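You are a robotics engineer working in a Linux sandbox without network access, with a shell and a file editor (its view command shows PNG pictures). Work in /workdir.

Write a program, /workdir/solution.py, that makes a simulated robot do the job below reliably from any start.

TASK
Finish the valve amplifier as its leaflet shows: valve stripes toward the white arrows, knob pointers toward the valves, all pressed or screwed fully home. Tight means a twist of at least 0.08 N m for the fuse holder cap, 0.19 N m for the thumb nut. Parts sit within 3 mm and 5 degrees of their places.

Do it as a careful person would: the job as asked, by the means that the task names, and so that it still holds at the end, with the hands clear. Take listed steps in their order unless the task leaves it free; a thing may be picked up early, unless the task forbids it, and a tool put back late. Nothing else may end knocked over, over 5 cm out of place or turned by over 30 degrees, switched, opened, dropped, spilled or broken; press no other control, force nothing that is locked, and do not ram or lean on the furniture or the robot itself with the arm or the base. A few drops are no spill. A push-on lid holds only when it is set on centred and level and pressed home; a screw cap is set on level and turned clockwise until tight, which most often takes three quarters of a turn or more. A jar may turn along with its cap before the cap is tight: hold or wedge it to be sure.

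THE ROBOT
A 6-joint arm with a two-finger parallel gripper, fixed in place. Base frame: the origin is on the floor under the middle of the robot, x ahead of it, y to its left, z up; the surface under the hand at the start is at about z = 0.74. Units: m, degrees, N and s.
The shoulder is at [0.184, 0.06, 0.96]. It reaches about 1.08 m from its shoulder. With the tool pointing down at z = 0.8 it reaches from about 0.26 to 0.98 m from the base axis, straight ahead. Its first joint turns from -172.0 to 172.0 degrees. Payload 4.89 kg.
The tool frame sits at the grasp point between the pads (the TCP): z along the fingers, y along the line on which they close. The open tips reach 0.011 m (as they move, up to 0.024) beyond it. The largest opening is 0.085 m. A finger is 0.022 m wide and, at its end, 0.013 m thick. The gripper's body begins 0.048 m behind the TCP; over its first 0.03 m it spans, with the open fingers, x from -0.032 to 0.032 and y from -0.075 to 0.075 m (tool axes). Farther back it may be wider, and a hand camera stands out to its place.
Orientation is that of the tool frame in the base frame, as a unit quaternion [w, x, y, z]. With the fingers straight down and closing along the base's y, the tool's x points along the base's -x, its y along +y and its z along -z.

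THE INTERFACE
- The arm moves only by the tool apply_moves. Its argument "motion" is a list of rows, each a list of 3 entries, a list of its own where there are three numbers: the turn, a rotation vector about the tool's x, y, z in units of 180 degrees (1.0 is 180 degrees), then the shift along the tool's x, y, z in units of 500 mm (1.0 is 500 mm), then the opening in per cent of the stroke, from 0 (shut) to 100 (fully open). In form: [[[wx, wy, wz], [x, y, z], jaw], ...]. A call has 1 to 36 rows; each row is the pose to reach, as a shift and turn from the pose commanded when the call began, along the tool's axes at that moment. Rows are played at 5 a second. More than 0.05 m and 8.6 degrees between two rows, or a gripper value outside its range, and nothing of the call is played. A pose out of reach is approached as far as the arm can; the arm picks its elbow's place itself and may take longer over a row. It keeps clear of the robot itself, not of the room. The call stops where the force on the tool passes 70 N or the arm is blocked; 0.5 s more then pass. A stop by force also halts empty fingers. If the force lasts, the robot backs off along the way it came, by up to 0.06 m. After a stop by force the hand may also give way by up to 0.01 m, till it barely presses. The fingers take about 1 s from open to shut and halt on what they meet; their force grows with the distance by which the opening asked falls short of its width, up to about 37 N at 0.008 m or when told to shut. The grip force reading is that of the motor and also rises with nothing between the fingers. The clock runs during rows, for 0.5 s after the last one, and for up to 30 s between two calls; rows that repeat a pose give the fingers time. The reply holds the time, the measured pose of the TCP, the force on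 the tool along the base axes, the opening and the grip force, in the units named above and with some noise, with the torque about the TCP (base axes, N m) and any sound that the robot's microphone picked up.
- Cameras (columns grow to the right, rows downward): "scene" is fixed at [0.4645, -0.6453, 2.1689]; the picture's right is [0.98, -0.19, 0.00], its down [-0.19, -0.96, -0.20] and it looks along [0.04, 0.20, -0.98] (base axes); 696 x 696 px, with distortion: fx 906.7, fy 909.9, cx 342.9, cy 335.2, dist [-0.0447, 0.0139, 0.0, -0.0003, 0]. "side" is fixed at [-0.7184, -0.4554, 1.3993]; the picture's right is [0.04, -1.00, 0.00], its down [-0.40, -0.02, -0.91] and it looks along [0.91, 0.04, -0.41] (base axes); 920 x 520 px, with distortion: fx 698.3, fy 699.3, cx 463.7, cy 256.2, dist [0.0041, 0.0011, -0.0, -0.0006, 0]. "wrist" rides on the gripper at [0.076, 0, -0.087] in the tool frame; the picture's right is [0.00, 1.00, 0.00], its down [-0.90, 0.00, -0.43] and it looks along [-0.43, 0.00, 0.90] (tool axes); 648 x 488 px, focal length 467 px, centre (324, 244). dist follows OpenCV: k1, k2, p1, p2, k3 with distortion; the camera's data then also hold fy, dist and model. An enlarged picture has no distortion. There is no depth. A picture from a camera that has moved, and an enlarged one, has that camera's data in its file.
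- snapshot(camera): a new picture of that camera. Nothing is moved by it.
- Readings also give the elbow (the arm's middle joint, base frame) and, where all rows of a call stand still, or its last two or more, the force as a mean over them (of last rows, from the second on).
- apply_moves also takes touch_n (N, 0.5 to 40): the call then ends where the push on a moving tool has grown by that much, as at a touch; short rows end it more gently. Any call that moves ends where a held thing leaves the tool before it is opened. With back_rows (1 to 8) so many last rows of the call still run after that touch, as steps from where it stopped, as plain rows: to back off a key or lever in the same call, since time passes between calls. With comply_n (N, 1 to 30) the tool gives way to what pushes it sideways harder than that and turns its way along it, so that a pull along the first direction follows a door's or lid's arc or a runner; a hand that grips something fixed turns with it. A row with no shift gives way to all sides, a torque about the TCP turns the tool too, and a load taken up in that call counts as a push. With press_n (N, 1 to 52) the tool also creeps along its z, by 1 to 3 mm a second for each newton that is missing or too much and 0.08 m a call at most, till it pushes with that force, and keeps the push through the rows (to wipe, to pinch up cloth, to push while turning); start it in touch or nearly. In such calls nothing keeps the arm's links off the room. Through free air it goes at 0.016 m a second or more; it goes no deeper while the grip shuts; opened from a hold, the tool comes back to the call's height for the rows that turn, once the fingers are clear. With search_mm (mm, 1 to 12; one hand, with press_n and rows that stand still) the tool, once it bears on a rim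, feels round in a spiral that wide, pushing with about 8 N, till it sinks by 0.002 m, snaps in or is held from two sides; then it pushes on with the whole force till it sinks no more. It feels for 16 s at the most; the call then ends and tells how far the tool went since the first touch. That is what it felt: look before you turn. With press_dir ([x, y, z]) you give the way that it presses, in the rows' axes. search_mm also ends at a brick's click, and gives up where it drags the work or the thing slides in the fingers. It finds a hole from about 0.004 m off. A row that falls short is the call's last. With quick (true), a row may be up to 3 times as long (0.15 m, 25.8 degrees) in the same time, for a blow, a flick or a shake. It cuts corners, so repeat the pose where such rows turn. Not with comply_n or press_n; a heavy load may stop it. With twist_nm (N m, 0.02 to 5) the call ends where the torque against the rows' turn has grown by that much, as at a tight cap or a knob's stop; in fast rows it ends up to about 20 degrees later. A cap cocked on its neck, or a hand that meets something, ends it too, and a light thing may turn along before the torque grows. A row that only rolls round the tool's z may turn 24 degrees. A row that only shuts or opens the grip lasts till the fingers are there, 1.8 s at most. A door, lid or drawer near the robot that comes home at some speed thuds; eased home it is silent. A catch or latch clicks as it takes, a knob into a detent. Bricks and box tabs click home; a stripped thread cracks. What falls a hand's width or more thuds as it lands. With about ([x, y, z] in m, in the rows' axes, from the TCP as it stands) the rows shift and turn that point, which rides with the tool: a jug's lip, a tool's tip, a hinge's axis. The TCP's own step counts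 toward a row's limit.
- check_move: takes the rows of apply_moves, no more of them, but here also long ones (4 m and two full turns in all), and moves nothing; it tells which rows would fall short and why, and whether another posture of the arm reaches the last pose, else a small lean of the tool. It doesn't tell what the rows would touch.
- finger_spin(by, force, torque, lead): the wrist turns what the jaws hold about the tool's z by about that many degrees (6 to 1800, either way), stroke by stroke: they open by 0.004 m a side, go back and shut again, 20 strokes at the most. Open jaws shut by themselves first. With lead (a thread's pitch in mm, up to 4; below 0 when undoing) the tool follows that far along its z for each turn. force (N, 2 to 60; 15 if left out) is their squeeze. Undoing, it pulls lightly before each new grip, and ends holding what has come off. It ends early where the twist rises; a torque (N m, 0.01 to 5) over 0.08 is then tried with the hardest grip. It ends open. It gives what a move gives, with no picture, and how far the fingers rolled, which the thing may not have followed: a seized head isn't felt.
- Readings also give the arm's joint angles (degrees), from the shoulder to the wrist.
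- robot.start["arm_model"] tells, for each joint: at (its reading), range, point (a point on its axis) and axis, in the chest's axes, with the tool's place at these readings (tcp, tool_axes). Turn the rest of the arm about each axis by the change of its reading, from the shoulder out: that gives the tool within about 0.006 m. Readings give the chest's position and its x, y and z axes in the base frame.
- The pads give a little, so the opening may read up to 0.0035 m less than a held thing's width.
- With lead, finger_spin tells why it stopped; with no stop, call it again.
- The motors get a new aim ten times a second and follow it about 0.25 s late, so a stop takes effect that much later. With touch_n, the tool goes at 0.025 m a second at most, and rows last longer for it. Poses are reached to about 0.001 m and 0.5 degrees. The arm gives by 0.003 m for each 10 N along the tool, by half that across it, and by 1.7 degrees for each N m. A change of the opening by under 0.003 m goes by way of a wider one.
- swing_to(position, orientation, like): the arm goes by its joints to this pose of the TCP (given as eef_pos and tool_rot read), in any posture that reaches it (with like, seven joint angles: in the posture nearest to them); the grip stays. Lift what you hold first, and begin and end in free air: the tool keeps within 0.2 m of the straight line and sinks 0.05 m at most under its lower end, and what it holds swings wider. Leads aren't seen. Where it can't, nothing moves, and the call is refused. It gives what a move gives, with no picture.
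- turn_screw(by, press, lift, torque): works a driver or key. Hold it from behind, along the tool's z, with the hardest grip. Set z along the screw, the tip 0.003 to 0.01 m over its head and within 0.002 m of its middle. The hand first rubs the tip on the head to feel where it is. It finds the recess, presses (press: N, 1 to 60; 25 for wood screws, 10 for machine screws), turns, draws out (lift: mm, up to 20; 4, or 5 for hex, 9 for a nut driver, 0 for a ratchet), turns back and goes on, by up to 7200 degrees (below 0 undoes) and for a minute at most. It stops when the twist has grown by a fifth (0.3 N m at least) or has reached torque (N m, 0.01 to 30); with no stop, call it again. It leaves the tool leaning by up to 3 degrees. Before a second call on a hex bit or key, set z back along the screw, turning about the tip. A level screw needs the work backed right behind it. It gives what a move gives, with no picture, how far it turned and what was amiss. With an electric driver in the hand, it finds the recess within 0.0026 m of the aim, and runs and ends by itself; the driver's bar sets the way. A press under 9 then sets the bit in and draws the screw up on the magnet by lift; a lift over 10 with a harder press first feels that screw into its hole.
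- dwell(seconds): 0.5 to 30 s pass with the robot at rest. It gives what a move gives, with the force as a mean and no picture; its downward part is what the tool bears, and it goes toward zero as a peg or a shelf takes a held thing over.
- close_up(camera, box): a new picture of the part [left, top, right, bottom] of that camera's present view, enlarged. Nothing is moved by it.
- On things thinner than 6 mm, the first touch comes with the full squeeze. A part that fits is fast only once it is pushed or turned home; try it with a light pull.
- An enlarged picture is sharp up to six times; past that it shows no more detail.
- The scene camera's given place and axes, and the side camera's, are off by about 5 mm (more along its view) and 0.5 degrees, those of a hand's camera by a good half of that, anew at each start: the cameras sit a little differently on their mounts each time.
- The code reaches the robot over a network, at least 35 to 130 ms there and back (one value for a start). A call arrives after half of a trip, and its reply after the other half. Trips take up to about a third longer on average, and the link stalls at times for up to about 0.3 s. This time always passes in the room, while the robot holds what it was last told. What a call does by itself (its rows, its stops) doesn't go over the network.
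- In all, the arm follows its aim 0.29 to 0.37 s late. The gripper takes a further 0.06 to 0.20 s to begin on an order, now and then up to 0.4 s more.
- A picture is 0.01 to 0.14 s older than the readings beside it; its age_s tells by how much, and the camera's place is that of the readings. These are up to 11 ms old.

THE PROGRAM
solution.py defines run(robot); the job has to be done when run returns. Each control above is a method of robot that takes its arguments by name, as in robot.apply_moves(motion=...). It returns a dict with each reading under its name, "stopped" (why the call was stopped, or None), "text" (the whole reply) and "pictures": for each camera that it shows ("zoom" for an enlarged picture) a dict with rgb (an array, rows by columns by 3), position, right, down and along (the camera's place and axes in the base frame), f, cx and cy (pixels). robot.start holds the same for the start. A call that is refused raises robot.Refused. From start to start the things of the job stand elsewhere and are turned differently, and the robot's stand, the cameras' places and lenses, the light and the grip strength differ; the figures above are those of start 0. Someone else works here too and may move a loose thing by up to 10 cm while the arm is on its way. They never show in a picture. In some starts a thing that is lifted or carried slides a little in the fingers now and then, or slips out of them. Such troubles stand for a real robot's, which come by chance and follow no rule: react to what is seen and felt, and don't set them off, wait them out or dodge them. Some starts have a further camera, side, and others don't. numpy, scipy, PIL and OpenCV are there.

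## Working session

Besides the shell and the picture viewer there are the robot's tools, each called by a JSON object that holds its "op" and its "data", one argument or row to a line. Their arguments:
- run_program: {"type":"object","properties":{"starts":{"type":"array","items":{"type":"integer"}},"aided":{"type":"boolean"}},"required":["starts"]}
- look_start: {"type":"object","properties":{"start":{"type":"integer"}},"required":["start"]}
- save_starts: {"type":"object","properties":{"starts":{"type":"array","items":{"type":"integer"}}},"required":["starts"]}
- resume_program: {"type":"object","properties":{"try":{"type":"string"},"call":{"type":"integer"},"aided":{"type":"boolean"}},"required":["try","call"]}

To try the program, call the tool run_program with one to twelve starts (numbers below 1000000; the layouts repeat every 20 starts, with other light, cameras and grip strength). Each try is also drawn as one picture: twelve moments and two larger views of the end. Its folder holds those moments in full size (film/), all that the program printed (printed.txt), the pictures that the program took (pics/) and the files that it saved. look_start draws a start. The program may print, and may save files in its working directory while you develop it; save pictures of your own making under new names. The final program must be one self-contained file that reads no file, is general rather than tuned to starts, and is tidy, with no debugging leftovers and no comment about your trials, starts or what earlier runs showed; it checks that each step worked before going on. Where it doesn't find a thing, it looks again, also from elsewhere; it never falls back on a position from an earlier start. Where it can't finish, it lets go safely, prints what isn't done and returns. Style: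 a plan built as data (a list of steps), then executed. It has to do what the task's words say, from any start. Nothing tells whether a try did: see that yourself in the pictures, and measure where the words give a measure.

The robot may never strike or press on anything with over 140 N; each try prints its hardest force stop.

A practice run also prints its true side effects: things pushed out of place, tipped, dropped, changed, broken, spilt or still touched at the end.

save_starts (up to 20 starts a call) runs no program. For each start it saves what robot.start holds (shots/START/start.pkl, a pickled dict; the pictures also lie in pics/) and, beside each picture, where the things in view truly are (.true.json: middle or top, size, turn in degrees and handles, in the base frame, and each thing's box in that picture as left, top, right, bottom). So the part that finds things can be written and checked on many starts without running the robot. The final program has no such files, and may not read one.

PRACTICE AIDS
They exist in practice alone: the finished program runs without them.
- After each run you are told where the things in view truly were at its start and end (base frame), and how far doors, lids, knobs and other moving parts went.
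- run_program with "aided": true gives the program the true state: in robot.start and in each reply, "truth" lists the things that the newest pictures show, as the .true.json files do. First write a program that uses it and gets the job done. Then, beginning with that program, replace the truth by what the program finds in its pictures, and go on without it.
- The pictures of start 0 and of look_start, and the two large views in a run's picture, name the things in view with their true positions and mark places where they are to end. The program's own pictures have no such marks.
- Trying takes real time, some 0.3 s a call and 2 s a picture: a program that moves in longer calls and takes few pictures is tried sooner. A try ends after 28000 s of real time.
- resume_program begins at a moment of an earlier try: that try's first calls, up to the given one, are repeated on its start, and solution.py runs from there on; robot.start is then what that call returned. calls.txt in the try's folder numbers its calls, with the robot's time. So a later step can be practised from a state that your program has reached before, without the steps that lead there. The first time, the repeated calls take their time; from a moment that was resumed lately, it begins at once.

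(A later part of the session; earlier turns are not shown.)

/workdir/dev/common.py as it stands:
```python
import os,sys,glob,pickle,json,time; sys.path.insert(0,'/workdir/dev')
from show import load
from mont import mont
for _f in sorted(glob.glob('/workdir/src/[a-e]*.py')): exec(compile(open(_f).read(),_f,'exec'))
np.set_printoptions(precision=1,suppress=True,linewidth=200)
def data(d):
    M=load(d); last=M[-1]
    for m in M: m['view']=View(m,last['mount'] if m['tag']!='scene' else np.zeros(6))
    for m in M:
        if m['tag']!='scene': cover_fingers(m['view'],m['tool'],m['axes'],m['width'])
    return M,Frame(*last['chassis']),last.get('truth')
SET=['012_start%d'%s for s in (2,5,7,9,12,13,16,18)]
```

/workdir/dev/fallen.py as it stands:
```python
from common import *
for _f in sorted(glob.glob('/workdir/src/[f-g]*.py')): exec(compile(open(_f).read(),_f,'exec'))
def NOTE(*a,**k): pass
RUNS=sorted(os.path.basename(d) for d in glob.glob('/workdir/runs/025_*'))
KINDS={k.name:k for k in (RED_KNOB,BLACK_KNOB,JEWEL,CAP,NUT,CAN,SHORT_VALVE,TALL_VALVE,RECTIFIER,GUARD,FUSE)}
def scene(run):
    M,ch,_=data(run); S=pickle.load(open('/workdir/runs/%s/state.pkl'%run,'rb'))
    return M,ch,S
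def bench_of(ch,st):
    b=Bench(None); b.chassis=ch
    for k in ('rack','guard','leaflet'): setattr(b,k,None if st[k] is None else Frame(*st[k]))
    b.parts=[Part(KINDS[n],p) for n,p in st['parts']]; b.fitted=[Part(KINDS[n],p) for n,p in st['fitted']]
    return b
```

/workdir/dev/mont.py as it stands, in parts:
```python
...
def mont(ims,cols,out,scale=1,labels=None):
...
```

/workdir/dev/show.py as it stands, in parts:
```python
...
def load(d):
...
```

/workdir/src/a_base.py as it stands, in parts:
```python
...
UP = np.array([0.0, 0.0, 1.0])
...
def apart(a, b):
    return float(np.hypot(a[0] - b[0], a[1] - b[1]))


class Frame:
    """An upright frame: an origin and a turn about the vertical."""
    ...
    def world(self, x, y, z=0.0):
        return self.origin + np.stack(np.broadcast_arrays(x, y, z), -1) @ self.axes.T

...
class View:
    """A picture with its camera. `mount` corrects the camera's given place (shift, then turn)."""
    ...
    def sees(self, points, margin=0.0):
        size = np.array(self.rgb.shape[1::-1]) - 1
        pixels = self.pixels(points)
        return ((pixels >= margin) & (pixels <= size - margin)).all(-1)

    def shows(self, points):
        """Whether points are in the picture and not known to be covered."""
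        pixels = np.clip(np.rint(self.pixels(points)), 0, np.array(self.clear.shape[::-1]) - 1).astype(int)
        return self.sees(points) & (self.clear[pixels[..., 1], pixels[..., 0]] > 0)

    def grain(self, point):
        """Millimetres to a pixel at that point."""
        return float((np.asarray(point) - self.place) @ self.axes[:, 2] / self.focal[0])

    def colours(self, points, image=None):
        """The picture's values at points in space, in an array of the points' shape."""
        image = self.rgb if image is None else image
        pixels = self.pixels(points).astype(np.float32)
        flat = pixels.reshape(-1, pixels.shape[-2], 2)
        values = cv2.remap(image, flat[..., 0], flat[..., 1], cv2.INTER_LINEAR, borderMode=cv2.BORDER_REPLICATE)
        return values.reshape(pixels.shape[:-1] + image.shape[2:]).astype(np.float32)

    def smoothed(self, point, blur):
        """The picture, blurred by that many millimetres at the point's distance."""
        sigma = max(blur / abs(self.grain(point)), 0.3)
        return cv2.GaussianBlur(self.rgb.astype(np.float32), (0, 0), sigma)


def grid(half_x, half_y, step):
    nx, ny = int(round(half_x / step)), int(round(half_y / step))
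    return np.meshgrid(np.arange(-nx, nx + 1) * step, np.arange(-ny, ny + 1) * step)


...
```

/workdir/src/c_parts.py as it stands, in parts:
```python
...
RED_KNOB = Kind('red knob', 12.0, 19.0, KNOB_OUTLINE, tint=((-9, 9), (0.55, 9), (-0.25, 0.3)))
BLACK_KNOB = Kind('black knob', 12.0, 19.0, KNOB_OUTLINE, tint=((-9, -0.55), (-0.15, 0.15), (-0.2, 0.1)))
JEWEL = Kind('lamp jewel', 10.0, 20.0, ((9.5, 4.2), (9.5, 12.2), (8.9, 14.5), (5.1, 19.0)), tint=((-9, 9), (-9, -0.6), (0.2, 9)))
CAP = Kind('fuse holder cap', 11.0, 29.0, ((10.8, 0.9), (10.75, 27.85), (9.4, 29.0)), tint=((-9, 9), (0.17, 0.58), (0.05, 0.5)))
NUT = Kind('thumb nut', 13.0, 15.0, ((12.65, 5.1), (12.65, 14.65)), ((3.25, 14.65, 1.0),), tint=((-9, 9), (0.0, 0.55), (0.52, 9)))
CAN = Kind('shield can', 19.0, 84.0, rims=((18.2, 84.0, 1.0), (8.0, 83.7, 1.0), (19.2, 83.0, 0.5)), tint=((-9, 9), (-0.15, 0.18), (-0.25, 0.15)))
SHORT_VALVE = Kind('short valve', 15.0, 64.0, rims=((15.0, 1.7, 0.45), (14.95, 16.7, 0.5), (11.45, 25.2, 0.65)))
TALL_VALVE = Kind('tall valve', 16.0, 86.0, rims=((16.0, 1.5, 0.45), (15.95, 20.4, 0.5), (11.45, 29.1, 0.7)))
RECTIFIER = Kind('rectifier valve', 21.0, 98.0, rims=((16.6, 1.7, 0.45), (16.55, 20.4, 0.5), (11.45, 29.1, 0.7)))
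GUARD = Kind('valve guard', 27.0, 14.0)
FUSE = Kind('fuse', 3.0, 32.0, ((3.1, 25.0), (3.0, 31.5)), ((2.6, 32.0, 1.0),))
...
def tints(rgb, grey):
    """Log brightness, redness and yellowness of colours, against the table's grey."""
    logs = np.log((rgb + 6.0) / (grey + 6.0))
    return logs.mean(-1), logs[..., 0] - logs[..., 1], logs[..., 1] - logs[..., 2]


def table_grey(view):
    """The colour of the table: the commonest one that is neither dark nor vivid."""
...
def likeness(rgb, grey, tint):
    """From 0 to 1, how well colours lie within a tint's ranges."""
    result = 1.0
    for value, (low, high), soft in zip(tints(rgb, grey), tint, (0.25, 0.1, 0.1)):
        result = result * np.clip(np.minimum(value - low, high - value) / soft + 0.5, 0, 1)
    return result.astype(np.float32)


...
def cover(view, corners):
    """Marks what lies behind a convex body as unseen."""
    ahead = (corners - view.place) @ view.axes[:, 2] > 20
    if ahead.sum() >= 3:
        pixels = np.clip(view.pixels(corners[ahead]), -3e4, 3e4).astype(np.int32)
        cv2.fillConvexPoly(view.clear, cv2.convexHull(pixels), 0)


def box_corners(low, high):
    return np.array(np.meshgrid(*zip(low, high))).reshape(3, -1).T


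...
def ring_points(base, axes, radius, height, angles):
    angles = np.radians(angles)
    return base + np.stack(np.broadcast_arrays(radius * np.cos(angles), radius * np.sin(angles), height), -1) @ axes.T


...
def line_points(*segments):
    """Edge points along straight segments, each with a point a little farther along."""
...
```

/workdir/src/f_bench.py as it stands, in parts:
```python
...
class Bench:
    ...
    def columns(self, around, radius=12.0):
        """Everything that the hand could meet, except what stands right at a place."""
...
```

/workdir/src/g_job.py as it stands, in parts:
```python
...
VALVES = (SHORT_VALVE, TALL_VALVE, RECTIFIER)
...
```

View /tmp/a.png

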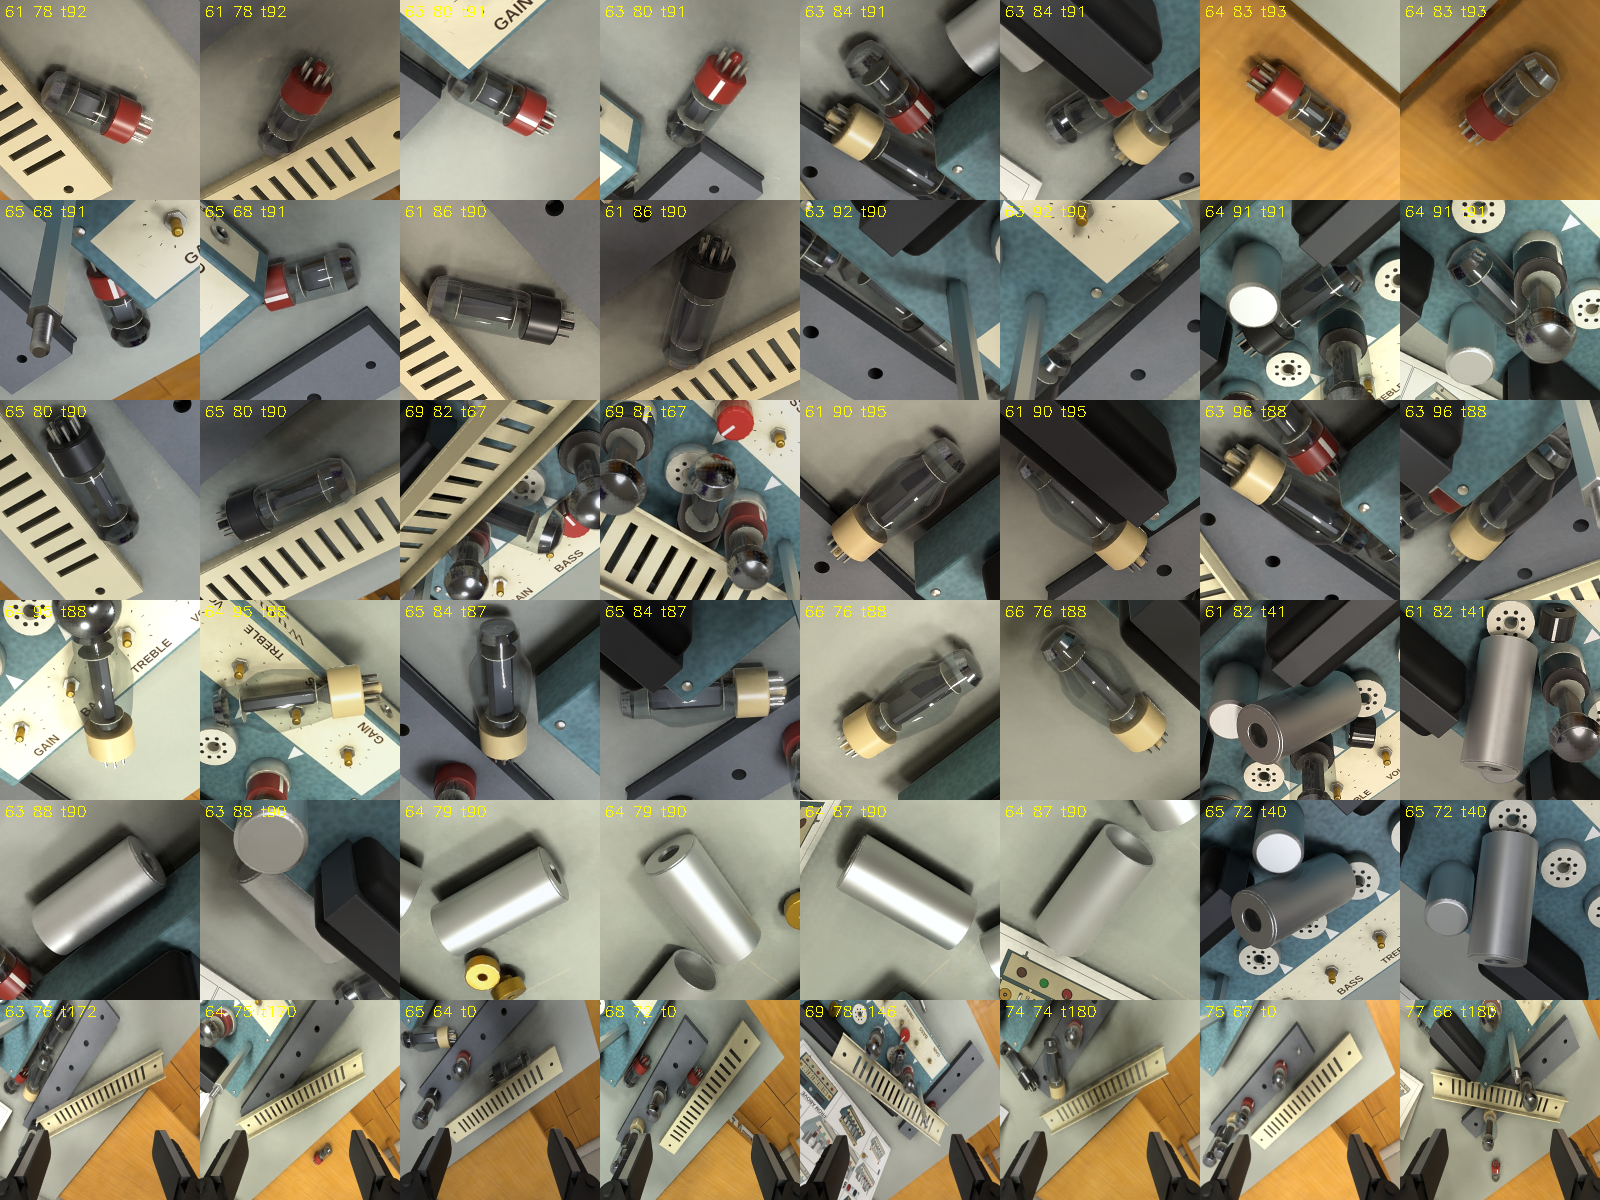

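```bash
cd /workdir/dev; cat > proto.py <<'E'
from fallen import *

class Relief:
    """The heights of what stands on the bench, as a map."""
    STEP, HALF = 2.0, 400

    def __init__(self, floor, columns):
        self.corner = floor[:2] - self.STEP * self.HALF
        heights = np.full((2 * self.HALF, 2 * self.HALF), floor[2], np.float32)
        for x, y, radius, top in columns[np.argsort(columns[:, 3])]:
            cv2.circle(heights, self.cell(np.array([x, y])).tolist(), int(round(radius / self.STEP)), top, -1)
        self.heights = cv2.morphologyEx(heights, cv2.MORPH_CLOSE, np.ones((4, 4), np.uint8))

    def cell(self, points):
        return np.clip(np.rint((points[..., :2] - self.corner) / self.STEP), 0, 2 * self.HALF - 1).astype(int)

    def top(self, points):
        cell = self.cell(points)
        return self.heights[cell[..., 1], cell[..., 0]]

    def hides(self, points, eye):
        ray = (eye - points) / (eye[2] - points[..., 2:])
        return np.any([self.top(points + rise * ray) > points[..., 2] + rise for rise in (8, 16, 28, 42, 58, 76, 96, 120)], 0)

SHORT_VALVE.tint=((-9, 9), (0.5, 9), (-0.25, 0.3))
RECTIFIER.tint=((-0.5, 9), (0.08, 0.45), (0.12, 0.6))
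TALL_VALVE.tint=((-9, -0.55), (-0.15, 0.2), (-0.25, 0.1))
GUARD.tint=((0.0, 9), (0.0, 0.3), (0.05, 0.45))
FUSE.tint=((0.0, 9), (-0.15, 0.18), (-0.25, 0.15))

def bodies(self):
    """The corners of boxes round the parts that wait or are fitted."""
    things = [(part.kind, Frame(part.base, 0.0)) for part in self.parts]
    things += [(part.kind, Frame(self.chassis.world(*part.base), self.chassis.yaw)) for part in self.fitted]
    things += [(GUARD, self.guard)] * (self.guard is not None)
    out=[]
    for kind, frame in things:
        if kind is GUARD: out.append(frame.world(*box_corners((-171, -30, 0), (171, 30, 16)).T))
        else: out.append(np.vstack([ring_points(frame.origin, np.eye(3), kind.radius + 3, z, np.arange(0, 360, 30)) for z in (0, kind.height + 2)]))
    return out

def emptied(view, bodies):
    """The view with the bodies painted over from their surroundings."""
    mask = View(view.picture); mask.place, mask.axes = view.place, view.axes
    for corners in bodies: cover(mask, corners)
    mask.rgb = cv2.inpaint(view.rgb, 1 - mask.clear, 2, cv2.INPAINT_TELEA)
    return mask

def news(pairs, kind, points, relief):
    total, weight = 0.0, 0.0
    for old, new in pairs:
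        seen = new.shows(points) & old.sees(points)
        seen[seen] = ~relief.hides(points[seen], new.place)
        before, now = (view.colours(points, cv2.GaussianBlur(view.rgb, (0, 0), 1.2)) for view in (old, new))
        light, red, yellow = tints(now, before)
        change = np.clip(np.sqrt(light ** 2 + 4 * red ** 2 + 4 * yellow ** 2) / 0.25 - 0.5, 0, 1)
        total, weight = total + seen * change * likeness(now, table_grey(new), kind.tint), weight + seen
    return total / (weight + 0.7)

def search(b, pairs, kind):
    relief = Relief(b.chassis.origin, b.columns(np.zeros(3)))
    x, y = grid(520, 290, 2.0)
    points = b.chassis.world(x, y + 40)
    size = min(kind.radius, 16.0)
    points[..., 2] = relief.top(points) + min(size, kind.height)
    raw = news(pairs, kind, points, relief)
    score = cv2.GaussianBlur(raw.astype(np.float32), (0, 0), 0.25 * size if kind not in (CAN,GUARD) else kind.radius*0.4)
    rows, cols = np.nonzero((score == ndimage.maximum_filter(score, 25)) & (score > 0.08))
    return sorted(((float(score[r, c]), points[r, c]) for r, c in zip(rows, cols)), key=lambda c: -c[0]), raw

def setup(run):
    M,ch,S=scene(run); first,last=bench_of(ch,S['first']),bench_of(ch,S['last'])
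    n=S['first']['refs']; n0=S['first']['n']
    olds=[m['view'] for m in M[:n0]]; assert len(olds)==n
    news_=[m['view'] for m in M[S['last']['n']:S['last']['n']+n]]
    B=bodies(first); pairs=[(emptied(o,B),v) for o,v in zip(olds,news_)]
    for v in news_:
        for c in bodies(last): cover(v,c)
    return M,ch,S,last,pairs
NAME={'short preamp valve':[SHORT_VALVE],'tall power valve':[TALL_VALVE],'bulbous rectifier valve':[RECTIFIER],'valve shield can':[CAN],'pointer knob':[RED_KNOB,BLACK_KNOB],'lamp jewel':[JEWEL],'fuse holder cap':[CAP],'thumb nut':[NUT],'fuse':[FUSE],'valve guard':[GUARD]}
def kind_of(t,M,n):
    ks=NAME[t['name']]
    if len(ks)==1: return ks[0]
    c=1000*np.array(t['centre']); r=[tints(M[n+k]['view'].colours(c[None,None]+np.zeros((1,2,3)),M[n+k]['view'].smoothed(c,3))[0,0],table_grey(M[0]['view']))[1] for k in range(4)]
    return RED_KNOB if max(r)>0.45 else BLACK_KNOB
if __name__=='__main__':
    out=[]
    for run in RUNS[int(sys.argv[1])::2]:
        t0=time.time(); M,ch,S,b,pairs=setup(run); res={}; line=[]
        for t,n in S['things']:
            k=kind_of(t,M,n); c=1000*np.array(t['centre'])
            if k not in res: res[k]=search(b,pairs,k)
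            F=res[k][0]; lim={CAN:35,GUARD:160}.get(k,50 if k in VALVES else 18)
            hit=[i for i,f in enumerate(F) if apart(f[1],c)<lim]
            line.append('%s z%d: '%(k.name[:9],c[2]-740)+('MISS' if not hit else '#%d %.2f d%d'%(hit[0],F[hit[0]][0],apart(F[hit[0]][1],c))))
            out.append((run,n,k.name,F[hit[0]][1] if hit else None))
        print(run[-2:],'%ds'%(time.time()-t0),' | '.join(line),flush=True)
    pickle.dump(out,open('/tmp/cand%s.pkl'%sys.argv[1],'wb'))
E
(OMP_NUM_THREADS=1 python3 proto.py 0 > /tmp/p0.txt 2>&1 &  OMP_NUM_THREADS=1 python3 proto.py 1 > /tmp/p1.txt 2>&1; wait); cat /tmp/p0.txt /tmp/p1.txt
```

```text
61 21s shield ca z42: #3 0.59 d5 | short val z15: #0 0.65 d15 | shield ca z106: #1 0.72 d6 | tall valv z16: #0 0.85 d22 | rectifier z20: #0 0.42 d34 | red knob z12: #1 0.68 d1 | black kno z74: #4 0.67 d1 | lamp jewe z10: #0 0.39 d4
63 20s fuse z65: #0 0.83 d1 | valve gua z19: #0 0.40 d131 | short val z15: #3 0.45 d18 | short val z15: #2 0.49 d15 | shield ca z19: #4 0.53 d14 | tall valv z16: #2 0.73 d23 | rectifier z18: #0 0.58 d39 | red knob z71: #0 0.74 d1 | black kno z9: #3 0.72 d3 | red knob z74: #1 0.72 d1
65 20s fuse z78: #12 0.23 d7 | valve gua z7: #0 0.45 d140 | short val z15: #1 0.39 d19 | shield ca z106: #1 0.73 d1 | shield ca z19: #6 0.46 d33 | tall valv z16: #0 0.79 d28 | rectifier z19: #0 0.44 d30 | red knob z9: #0 0.57 d1
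68 13s fuse z65: #7 0.42 d11 | valve gua z7: #0 0.51 d129 | short val z15: #0 0.67 d16 | shield ca z42: #3 0.56 d10 | short val z15: #1 0.55 d14 | shield ca z19: #4 0.52 d8 | lamp jewe z72: #0 0.80 d0 | fuse hold z11: #0 0.83 d2
70 18s short val z42: #1 0.18 d11 | shield ca z19: #1 0.56 d6 | tall valv z29: #0 0.70 d34 | black kno z71: #3 0.57 d1 | black kno z71: #2 0.60 d1 | red knob z71: #0 0.59 d3 | lamp jewe z72: #0 0.57 d5
75 14s valve gua z7: #0 0.47 d128 | shield ca z159: #0 0.64 d6 | shield ca z19: #1 0.55 d17 | black kno z9: #0 0.53 d4 | red knob z71: #0 0.67 d2 | lamp jewe z10: #0 0.77 d0 | fuse hold z11: #0 0.84 d3
62 14s fuse z65: #1 0.41 d12 | red knob z71: #1 0.68 d2 | black kno z71: #0 0.63 d2 | red knob z9: #0 0.73 d2 | thumb nut z69: #0 0.77 d1
64 21s valve gua z22: #0 0.38 d133 | shield ca z19: #3 0.53 d24 | short val z-5: #1 0.49 d20 | shield ca z19: MISS | tall valv z78: #0 0.75 d27 | rectifier z80: #5 0.29 d32 | red knob z9: MISS | black kno z9: #16 0.18 d11 | red knob z9: #0 0.69 d3 | lamp jewe z10: #0 0.47 d3 | fuse hold z11: #0 0.78 d3
66 19s shield ca z20: #1 0.53 d17 | shield ca z19: #2 0.51 d21 | rectifier z18: #0 0.53 d35 | red knob z12: #1 0.45 d4 | black kno z9: #1 0.69 d2 | red knob z74: #0 0.67 d3 | fuse hold z11: #0 0.86 d2
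69 16s fuse z3: #1 0.65 d2 | valve gua z118: #0 0.34 d134 | tall valv z91: #0 0.74 d5 | rectifier z19: #0 0.56 d31 | red knob z12: #0 0.77 d0
74 15s valve gua z7: #0 0.32 d84 | shield ca z42: #3 0.54 d15 | shield ca z19: MISS | tall valv z79: #1 0.70 d13 | tall valv z29: #0 0.75 d26 | rectifier z38: #0 0.45 d41 | red knob z9: #0 0.68 d2 | black kno z71: #5 0.45 d3 | black kno z9: MISS | red knob z71: #2 0.39 d7 | lamp jewe z72: #0 0.78 d1 | fuse hold z11: #0 0.73 d2
77 20s fuse z78: #11 0.28 d5 | valve gua z27: #0 0.41 d139 | short val z15: #0 0.60 d13 | shield ca z19: #2 0.54 d30 | tall valv z16: #0 0.72 d22 | rectifier z62: #2 0.27 d49 | red knob z9: MISS | red knob z9: #0 0.70 d4 | lamp jewe z10: #0 0.76 d2 | fuse hold z15: #0 0.77 d1
```

```bash
cd /workdir/dev; cat > proto2.py <<'E'
from proto import *

class Shape:
    """Edges that a part shows in any pose: points, their tangents and the two normals of the faces that meet there."""
    def __init__(self, points, onward, normals, spots, round_=True):
        self.points, self.onward, self.normals, self.spots, self.round = points, onward, normals, np.array(spots, float).reshape(-1,3), round_

def turned(sides, rings, spots):
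    """sides: chains of (radius, height); rings: (radius, height, face, outer)"""
    points, onward, normals = [], [], []
    for chain in sides:
        p, o = line_points(*[((0, s * r0, z0), (0, s * r1, z1)) for (r0, z0), (r1, z1) in zip(chain, chain[1:]) for s in (-1, 1)])
        points.append(p); onward.append(o); normals.append(np.tile([[1., 0, 0], [0, 0, 0]], (len(p), 1, 1)))
    for radius, height, face, outer in rings:
        angles = np.arange(9.0, 360.0, 18.0)
        points.append(ring_points(np.zeros(3), np.eye(3), radius, height, angles))
        onward.append(ring_points(np.zeros(3), np.eye(3), radius, height, angles + 1))
        normals.append(np.stack([outer * ring_points(np.zeros(3), np.eye(3), 1.0, 0.0, angles), np.tile(face * UP, (len(angles), 1))], 1))
    return Shape(np.vstack(points), np.vstack(onward), np.vstack(normals), [(0, 0, z) for z in spots])

KNOB=turned([((12, 0.5), (11.7, 17))], [(11.8, 0.3, -1, 1), (10.8, 18.6, 1, 1), (3.4, 0, -1, 0)], (5, 10, 14))
SHAPES={RED_KNOB:KNOB,BLACK_KNOB:KNOB,
 JEWEL: turned([((9.6, 0), (9.6, 12.2), (8, 16.3), (4, 19.5))], [(9.5, 0, -1, 1), (7.0, 0, -1, 0), (9.7, 3.5, 0, 1), (9.7, 7.5, 0, 1)], (10, 13, 16)),
 CAP: turned([((10.8, 0.5), (10.8, 28))], [(10.7, 0.3, -1, 1), (10.2, 28.7, 1, 1), (7.2, 0, -1, 0)], (7, 14, 22)),
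 NUT: turned([((12.7, 5), (12.7, 15))], [(12.65, 5.1, -1, 1), (12.65, 14.8, 1, 1), (3.25, 15, 1, 0), (3.25, 0, -1, 0), (7, 0, -1, 0)], (7, 10, 13)),
 CAN: turned([((19, 0), (19, 84))], [(19, 0, -1, 1), (18.7, 83.8, 1, 1), (8, 84, 1, 0), (18, 0, -1, 0)], ()),
 FUSE: turned([((3, 0), (3, 32))], [(3, 0, -1, 1), (3, 32, 1, 1), (3, 6.3, 0, 1), (3, 25.5, 0, 1)], (10, 16, 22)),
 SHORT_VALVE: turned([((15, 1), (15, 17), (14, 18), (14, 55), (9, 62.5))], [(15, 1, -1, 1), (15, 17, 1, 1), (11.45, 25.2, 0, 1), (11.45, 48, 0, 1)], (5, 9, 13)),
 TALL_VALVE: turned([((16, 1), (16, 76), (10, 84.5))], [(16, 1, -1, 1), (16, 20.5, 1, 1), (11.45, 29.1, 0, 1), (11.45, 69, 0, 1)], (5, 10, 15)),
 RECTIFIER: turned([((16.6, 1), (16.6, 20.5), (15, 24), (21, 50), (21, 62), (14, 80), (14, 90), (9, 97))], [(16.6, 1, -1, 1), (16.6, 20.5, 1, 1), (11.45, 29.1, 0, 1), (11.45, 81, 0, 1)], (5, 10, 15)),
}

def edge_map(view, middle, blur):
    logs = np.log(view.smoothed(middle, blur) + 10.0)
    dx, dy = (cv2.Sobel(logs, cv2.CV_32F, *axis) * np.float32(blur / view.grain(middle) / 8) for axis in ((1, 0), (0, 1)))
    xx, yy, xy = (dx * dx).mean(2), (dy * dy).mean(2), (dx * dy).mean(2)
    return np.dstack([xx - yy, 2 * xy]) / (xx + yy + EPS ** 2)[..., None] * view.clear[..., None]
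EPS=0.05; WC=0.3; K0=0.25

def placed(shape, view, bases, axes):
    """Axes of a round shape spun to face the camera, and the direction to the camera in them."""
    sight = view.place - bases
    sight /= np.linalg.norm(sight, axis=1, keepdims=True)
    if shape.round:
        side = np.cross(axes[..., 2], sight)
        side /= np.linalg.norm(side, axis=1, keepdims=True)
        axes = np.stack([np.cross(side, axes[..., 2]), side, axes[..., 2]], -1)
    return axes.transpose(0, 2, 1), np.einsum('ni,nij->nj', sight, axes)

def pose_scores(shape, views, maps, tinted, bases, axes):
    total = 0.0
    for view, edges, tint in zip(views, maps, tinted):
        turn, sight = placed(shape, view, bases, axes)
        shown = np.clip(np.maximum(sight @ shape.normals[:, 0].T, sight @ shape.normals[:, 1].T) * 6, 0, 1)
        pixels = view.pixels(bases[:, None] + shape.points @ turn)
        tx, ty = np.moveaxis((shape.onward - shape.points) @ turn @ (view.axes[:,:2] - np.outer(view.axes[:,2], ((bases.mean(0)-view.place)@view.axes[:,:2])/((bases.mean(0)-view.place)@view.axes[:,2]))), -1, 0)
        values = cv2.remap(edges, pixels.astype(np.float32), None, cv2.INTER_LINEAR)
        along = (values[..., 0] * (ty * ty - tx * tx) - values[..., 1] * 2 * tx * ty) / (tx * tx + ty * ty + 1e-12)
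        total = total + (along * shown).sum(1) / ((1-K0)*shown.sum(1) + K0 * 0.6 * len(shape.points))
        if len(shape.spots):
            total += WC * (view.colours(bases[:, None] + shape.spots @ turn, tint).mean(1) - 1)
    return total / len(views)

def fit_pose(views, kind, around, rng=np.random.default_rng(0)):
    shape = SHAPES[kind]; size = np.ptp(shape.points, axis=0).max()
    anchor = shape.spots.mean(0) if len(shape.spots) else shape.points.mean(0)
    tinted = [cv2.GaussianBlur(likeness(view.smoothed(around, 0.5), GREY, kind.tint),(0,0),1.5/view.grain(around)) for view in views]
    count = 8000
    tilts = np.where(rng.random(count) < 0.5, rng.normal(90, 6, count), rng.uniform(0, 180, count))
    turns = Rotation.from_euler('ZY', np.c_[rng.uniform(0, 360, count), tilts], degrees=True)
    places = around + rng.normal(0, 5, (count, 3)) + turns.apply(UP) * rng.normal(0, 0.17 * size, (count, 1))
    middle = shape.points.mean(0)
    places += turns.apply(middle - anchor)
    axes = turns.as_matrix()
    for blur, keep, rounds in ((2.5, 100, 4), (1.2, 30, 6), (0.5, 8, 8)):
        blur = min(blur, 0.5 * kind.radius)
        maps = [edge_map(view, around, blur) for view in views]
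        rate = lambda places, axes: pose_scores(shape, views, maps, tinted, places - axes @ middle, axes)
        scores = rate(places, axes)
        order = np.argsort(-scores)
        if keep < 100:
            places, axes, scores = places[order], axes[order], scores[order]
        best = []
        for i in np.argsort(-scores)[:1500]:
            if len(best) < keep // 2 and all(np.linalg.norm(places[i] - places[j]) + 0.5 * size * np.linalg.norm(axes[i, :, 2] - axes[j, :, 2]) > 2 * blur for j in best): best.append(i)
        places, axes = np.tile(places[best], (2, 1)), np.vstack([axes[best], axes[best] * [1, -1, -1]])
        for k in range(rounds):
            spread = blur * 1.2 * 0.75 ** k * (np.arange(24) > 0)[:, None, None] * rng.uniform(0.3, 1.5, (24, len(places), 1))
            tried = (places + spread * rng.normal(size=(24,) + places.shape)).reshape(-1, 3)
            twist = Rotation.from_rotvec((spread * rng.normal(size=(24,) + places.shape)).reshape(-1, 3) / (0.4 * size)).as_matrix() @ np.tile(axes, (24, 1, 1))
            scores = rate(tried, twist).reshape(24, -1)
            pick = scores.argmax(0) * len(places) + np.arange(len(places))
            places, axes, scores = tried[pick], twist[pick], scores.max(0)
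    i = np.argmax(scores)
    rival = max([s for s, a in zip(scores, axes) if a[:, 2] @ axes[i, :, 2] < 0.8], default=0)
    return scores[i], places[i] - axes[i] @ middle, axes[i], rival

def overlay(view, kind, base, axes, size=240):
    shape=SHAPES[kind]; turn,sight=placed(shape,view,base[None],axes[None])
    shown=np.maximum(sight @ shape.normals[:, 0].T, sight @ shape.normals[:, 1].T)[0]>0.08
    P=view.pixels(base+shape.points@turn[0]); c=view.pixels(base+axes@shape.points.mean(0)); r=0.62*max(np.ptp(shape.points,axis=0).max(),36)/view.grain(base)
    k=size/2/r; A=np.array([[k,0,size/2-k*c[0]],[0,k,size/2-k*c[1]]]); im=cv2.warpAffine(view.rgb,A,(size,size),flags=cv2.INTER_AREA if k<1 else cv2.INTER_CUBIC)
    for p in P[shown]: cv2.circle(im,tuple(np.rint(A@np.r_[p,1]).astype(int).tolist()),1,(255,0,255),-1)
    return im[...,::-1].copy()
CENTRE={SHORT_VALVE:25.5,TALL_VALVE:36.5,RECTIFIER:42.5}
def samples():
    C={(r,n):(k,p) for f in '01' for r,n,k,p in pickle.load(open('/tmp/cand%s.pkl'%f,'rb'))}
    out=[]
    for run in RUNS:
        M,ch,S=scene(run); b=bench_of(ch,S['last']); relief=Relief(ch.origin,b.columns(np.zeros(3))); grey=table_grey(M[10]['view'])
        for t,n in S['things']:
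            k,p=C[run,n]
            if p is None: continue
            V=[M[n+j]['view'] for j in range(4)]
            free=[not relief.hides(p[None],v.place)[0] for v in V]
            out.append((run[-2:],n,k,p,t,V,free,grey,M[-1]['bias']))
    return out
if __name__=='__main__':
    if not os.path.exists('/tmp/samples.pkl'): pickle.dump(samples(),open('/tmp/samples.pkl','wb')); sys.exit()
    Z=[s for s in pickle.load(open('/tmp/samples.pkl','rb')) if s[2]!='valve guard' and any(w in s[2] for w in sys.argv[2:])]
    ims=[];names=[]
    for run,n,k,p,t,V,free,GREY,bias in sorted(Z,key=lambda s:s[2]):
        kind=KINDS[k]; t0=time.time(); U=[v for v,f in zip(V,free) if f]
        if len(U)<2: U=V
        score,base,axes,rival=fit_pose(U,kind,p)
        err=base+axes[:,2]*CENTRE.get(kind,kind.height/2)-1000*np.array(t['centre']); tilt=np.degrees(np.arccos(axes[2,2]))
        bad=np.linalg.norm(err)>3 or abs(tilt-t['tilt'])>6
        print(run,n,k[:9],len(U),'%.2f/%.2f'%(score,rival),err,'tilt %d/%d'%(tilt,t['tilt']),'BAD' if bad else '',flush=True)
        if bad or os.environ.get('ALL'):
            for v in (U[0],U[-1]): ims.append(overlay(v,kind,base,axes,200)); names.append('%s %d'%(run,n))
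    print('%.1fs'%(time.time()-t0))
    if ims: mont(ims[:48],8,'/tmp/%s.png'%sys.argv[1],1.0,names)
E
python3 proto2.py; export OMP_NUM_THREADS=1; (python3 proto2.py a knob jewel cap nut > /tmp/p0.txt 2>&1 & ALL=1 python3 proto2.py b valve > /tmp/p1.txt 2>&1;  python3 proto2.py c can fuse >> /tmp/p1.txt 2>&1; wait); cat /tmp/p0.txt /tmp/p1.txt
```

```text
61 98 black kno 3 0.57/0.53 [-0.8 -0.7 -1.2] tilt 88/90 
62 57 black kno 4 0.57/0.30 [ 1.6 -1.2 -0.3] tilt 6/0 BAD
63 104 black kno 4 0.64/0.38 [-0.4  0.7  0.5] tilt 2/0 
64 103 black kno 4 0.63/0.41 [-0.9 -0.4 -0.1] tilt 6/0 BAD
66 84 black kno 4 0.72/0.43 [-0.  -0.9  0.3] tilt 4/0 
70 86 black kno 4 0.62/0.40 [-0.1  0.6 -0.1] tilt 7/0 BAD
70 90 black kno 2 0.65/0.37 [0.3 0.3 0.8] tilt 6/0 BAD
74 102 black kno 4 0.74/0.48 [ 1.2 -0.2  0.3] tilt 4/0 
75 79 black kno 4 0.71/0.40 [ 0.4 -0.7 -0.3] tilt 2/0 
64 115 fuse hold 4 0.56/0.48 [-1.  -0.7  0.1] tilt 89/90 
66 92 fuse hold 4 0.69/0.62 [ 0.1 -0.6 -0.5] tilt 91/90 
68 96 fuse hold 4 0.69/0.66 [ 0.5  1.2 -0.2] tilt 90/90 
74 118 fuse hold 4 0.64/0.62 [0.5 0.8 0. ] tilt 87/90 
75 91 fuse hold 4 0.67/0.60 [-0.4 -0.8 -0.9] tilt 91/90 
77 98 fuse hold 4 0.78/0.43 [-0.3  0.8 -0.9] tilt 1/0 
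61 102 lamp jewe 4 0.31/0.26 [-0.7 -1.2 -0.6] tilt 130/127 
64 111 lamp jewe 2 0.78/0.64 [ 1.1 -1.2 -0.4] tilt 154/153 
68 92 lamp jewe 4 0.39/0.38 [ 0.7  0.9 -7.5] tilt 178/0 BAD
70 98 lamp jewe 3 0.59/0.46 [-0.9  1.4 -0. ] tilt 157/153 
74 114 lamp jewe 4 0.37/0.36 [ 2.6 -1.8 -1. ] tilt 14/0 BAD
75 87 lamp jewe 4 0.56/0.52 [ 0.8 -0.1 -7.6] tilt 172/0 BAD
77 94 lamp jewe 4 0.37/0.27 [ 2.   0.1 -3.4] tilt 9/0 BAD
61 94 red knob 4 0.65/0.53 [-0.7 -1.1 -0.8] tilt 90/90 
62 53 red knob 4 0.73/0.47 [ 1.3 -0.7  0.2] tilt 4/0 
62 61 red knob 4 0.73/0.44 [ 1.3 -0.9 -0.2] tilt 6/0 BAD
63 100 red knob 4 0.90/0.62 [-0.7  0.4 -0.5] tilt 177/180 
63 108 red knob 4 0.60/0.53 [-0.4  1.5 -0.8] tilt 89/90 
64 107 red knob 4 0.69/0.44 [-0.7  0.2  0. ] tilt 3/0 
65 88 red knob 4 0.73/0.43 [ 1.4 -0.6 -0.3] tilt 4/0 
66 80 red knob 3 0.31/0.16 [-1.6 -1.7 -3. ] tilt 24/90 BAD
66 88 red knob 4 0.61/0.44 [ 0.2 -1.6 -0.9] tilt 90/90 
69 90 red knob 4 0.76/0.61 [ 0.5  0.5 -0.7] tilt 91/90 
70 94 red knob 4 0.84/0.59 [-0.3  1.3 -0. ] tilt 179/180 
74 98 red knob 4 0.69/0.45 [ 0.8  0.8 -0. ] tilt 4/0 
74 110 red knob 4 0.71/0.45 [-0.2  1.2  0.1] tilt 3/0 
75 83 red knob 4 0.87/0.58 [-0.3 -0.9 -0.6] tilt 177/180 
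77 90 red knob 4 0.72/0.46 [-1.3  0.9 -0.5] tilt 4/0 
62 65 thumb nut 3 0.69/0.32 [ 1.2 -0.7 -0.1] tilt 2/0 
2.7s
61 90 rectifier 3 0.39/-0.18 [-0.7 -1.3  1.1] tilt 92/95 
63 96 rectifier 4 0.38/-0.16 [-1.5  0.8 -0.1] tilt 89/88 
64 95 rectifier 2 0.06/0.05 [ 11.2  28.3 -61.2] tilt 175/88 BAD
65 84 rectifier 4 0.30/-0.24 [ 1.  -0.8 -0.5] tilt 85/87 
66 76 rectifier 4 0.28/-0.21 [-0.6 -0.9 -0.2] tilt 88/88 
69 86 rectifier 4 0.29/-0.21 [ 0.7 -0.3  0.2] tilt 83/85 
74 94 rectifier 4 0.32/-0.24 [ 1.6  0.9 -0.4] tilt 88/88 
77 82 rectifier 3 0.03/-0.03 [-40.5  31.9 -39.9] tilt 87/0 BAD
61 78 short val 4 0.41/-0.02 [-1.  -0.8 -0.3] tilt 91/92 
63 80 short val 4 0.41/-0.00 [-1.4  0.4 -0.2] tilt 90/91 
63 84 short val 3 0.35/0.01 [-1.3  1.4  0.7] tilt 89/91 
64 83 short val 4 0.25/-0.09 [-0.5 -0.7 -0.5] tilt 89/93 
65 68 short val 4 0.30/-0.08 [ 0.6 -0.8 -0.2] tilt 88/91 
68 76 short val 4 0.36/0.01 [0.5 0.3 0.4] tilt 89/93 
68 84 short val 2 0.34/0.33 [-2.7  2.4 -4.8] tilt 98/91 BAD
70 74 short val 4 0.11/0.01 [  3.2   5.4 -16.5] tilt 11/18 BAD
77 70 short val 4 0.40/0.16 [-0.7  1.8 -0.1] tilt 91/93 
61 86 tall valv 4 0.43/0.19 [-0.3 -1.4 -0.2] tilt 88/90 
63 92 tall valv 4 0.21/0.08 [-1.6 11.5  3.2] tilt 87/90 BAD
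64 91 tall valv 3 0.17/0.14 [-15.8   9.3 -31. ] tilt 127/91 BAD
65 80 tall valv 4 0.45/0.20 [ 1.1 -0.7 -1.6] tilt 90/90 
69 82 tall valv 4 0.16/0.14 [ 10.5   1.  -15.1] tilt 137/67 BAD
70 82 tall valv 4 0.16/0.15 [-42.9 -14.2 -37. ] tilt 140/111 BAD
74 86 tall valv 3 0.33/0.21 [ 0.3  0.6 -1.8] tilt 90/89 
74 90 tall valv 4 0.18/0.16 [ 4.4 -1.8 -8.3] tilt 95/111 BAD
77 78 tall valv 3 0.24/0.23 [ 1.9  4.7 -6.6] tilt 108/91 BAD
9.5s
62 49 fuse 4 0.28/0.25 [ 13.3 -13.3  -0.4] tilt 109/90 BAD
63 72 fuse 4 0.22/0.20 [15.6 -5.7  5. ] tilt 110/90 BAD
65 60 fuse 4 0.18/0.17 [  8.6   9.  -18.1] tilt 74/0 BAD
68 68 fuse 4 0.39/0.39 [ 0.9  0.5 -0.7] tilt 90/90 
69 74 fuse 3 0.25/0.25 [ -1.1 -15.7   2. ] tilt 61/90 BAD
77 62 fuse 4 0.17/0.16 [ 11.5 -10.7  -6.8] tilt 128/0 BAD
64 115 fuse hold 4 0.56/0.48 [-0.9 -0.7 -0.1] tilt 89/90 
66 92 fuse hold 4 0.69/0.62 [ 0.1 -0.6 -0.5] tilt 90/90 
68 96 fuse hold 4 0.69/0.66 [ 0.5  0.8 -0.3] tilt 90/90 
74 118 fuse hold 4 0.63/0.62 [0.4 0.7 0. ] tilt 88/90 
75 91 fuse hold 4 0.67/0.60 [-0.4 -0.7 -0.9] tilt 91/90 
77 98 fuse hold 4 0.78/0.46 [-0.3  0.8 -0.9] tilt 1/0 
61 74 shield ca 4 0.54/0.43 [-0.3 -0.9 -0.3] tilt 0/0 
61 82 shield ca 3 0.34/0.32 [ 2.5  1.  -5.7] tilt 34/41 BAD
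63 88 shield ca 2 0.78/0.70 [-0.9  1.8 -0.1] tilt 90/90 
64 79 shield ca 4 0.55/0.46 [-0.4  0.3 -0.4] tilt 90/90 
65 72 shield ca 4 0.59/0.53 [ 0.5 -0.7 -0.4] tilt 40/40 
65 76 shield ca 4 0.53/0.47 [ 0.7 -1.  -0.5] tilt 90/90 
66 68 shield ca 4 0.65/0.54 [ 0.  -1.  -0.5] tilt 90/90 
66 72 shield ca 4 0.52/0.48 [ 0.  -0.7  0.2] tilt 89/90 
68 80 shield ca 4 0.58/0.49 [ 0.6  0.9 -0.4] tilt 0/0 
68 88 shield ca 4 0.62/0.54 [0.4 0.  0.1] tilt 89/90 
70 78 shield ca 4 0.57/0.45 [-0.1  1.  -0.1] tilt 90/90 
74 78 shield ca 4 0.56/0.40 [ 0.9  0.4 -1.9] tilt 179/180 
75 71 shield ca 4 0.61/0.46 [-0.1 -0.4 -0.4] tilt 0/0 
75 75 shield ca 4 0.50/0.44 [-0.1  0.  -0.3] tilt 90/90 
77 74 shield ca 4 0.57/0.47 [-0.8  1.3  0.6] tilt 90/90 
2.2s
```

```bash
cd /workdir/dev; python3 - <<'E'
import cv2,numpy as np
a=cv2.imread('/tmp/a.png'); b=cv2.imread('/tmp/b.png'); print(a.shape,b.shape)
cv2.imwrite('/tmp/d.png',np.vstack([a,b[:800]]))
E
```

```text
(600, 1600, 3) (1200, 1600, 3)
```

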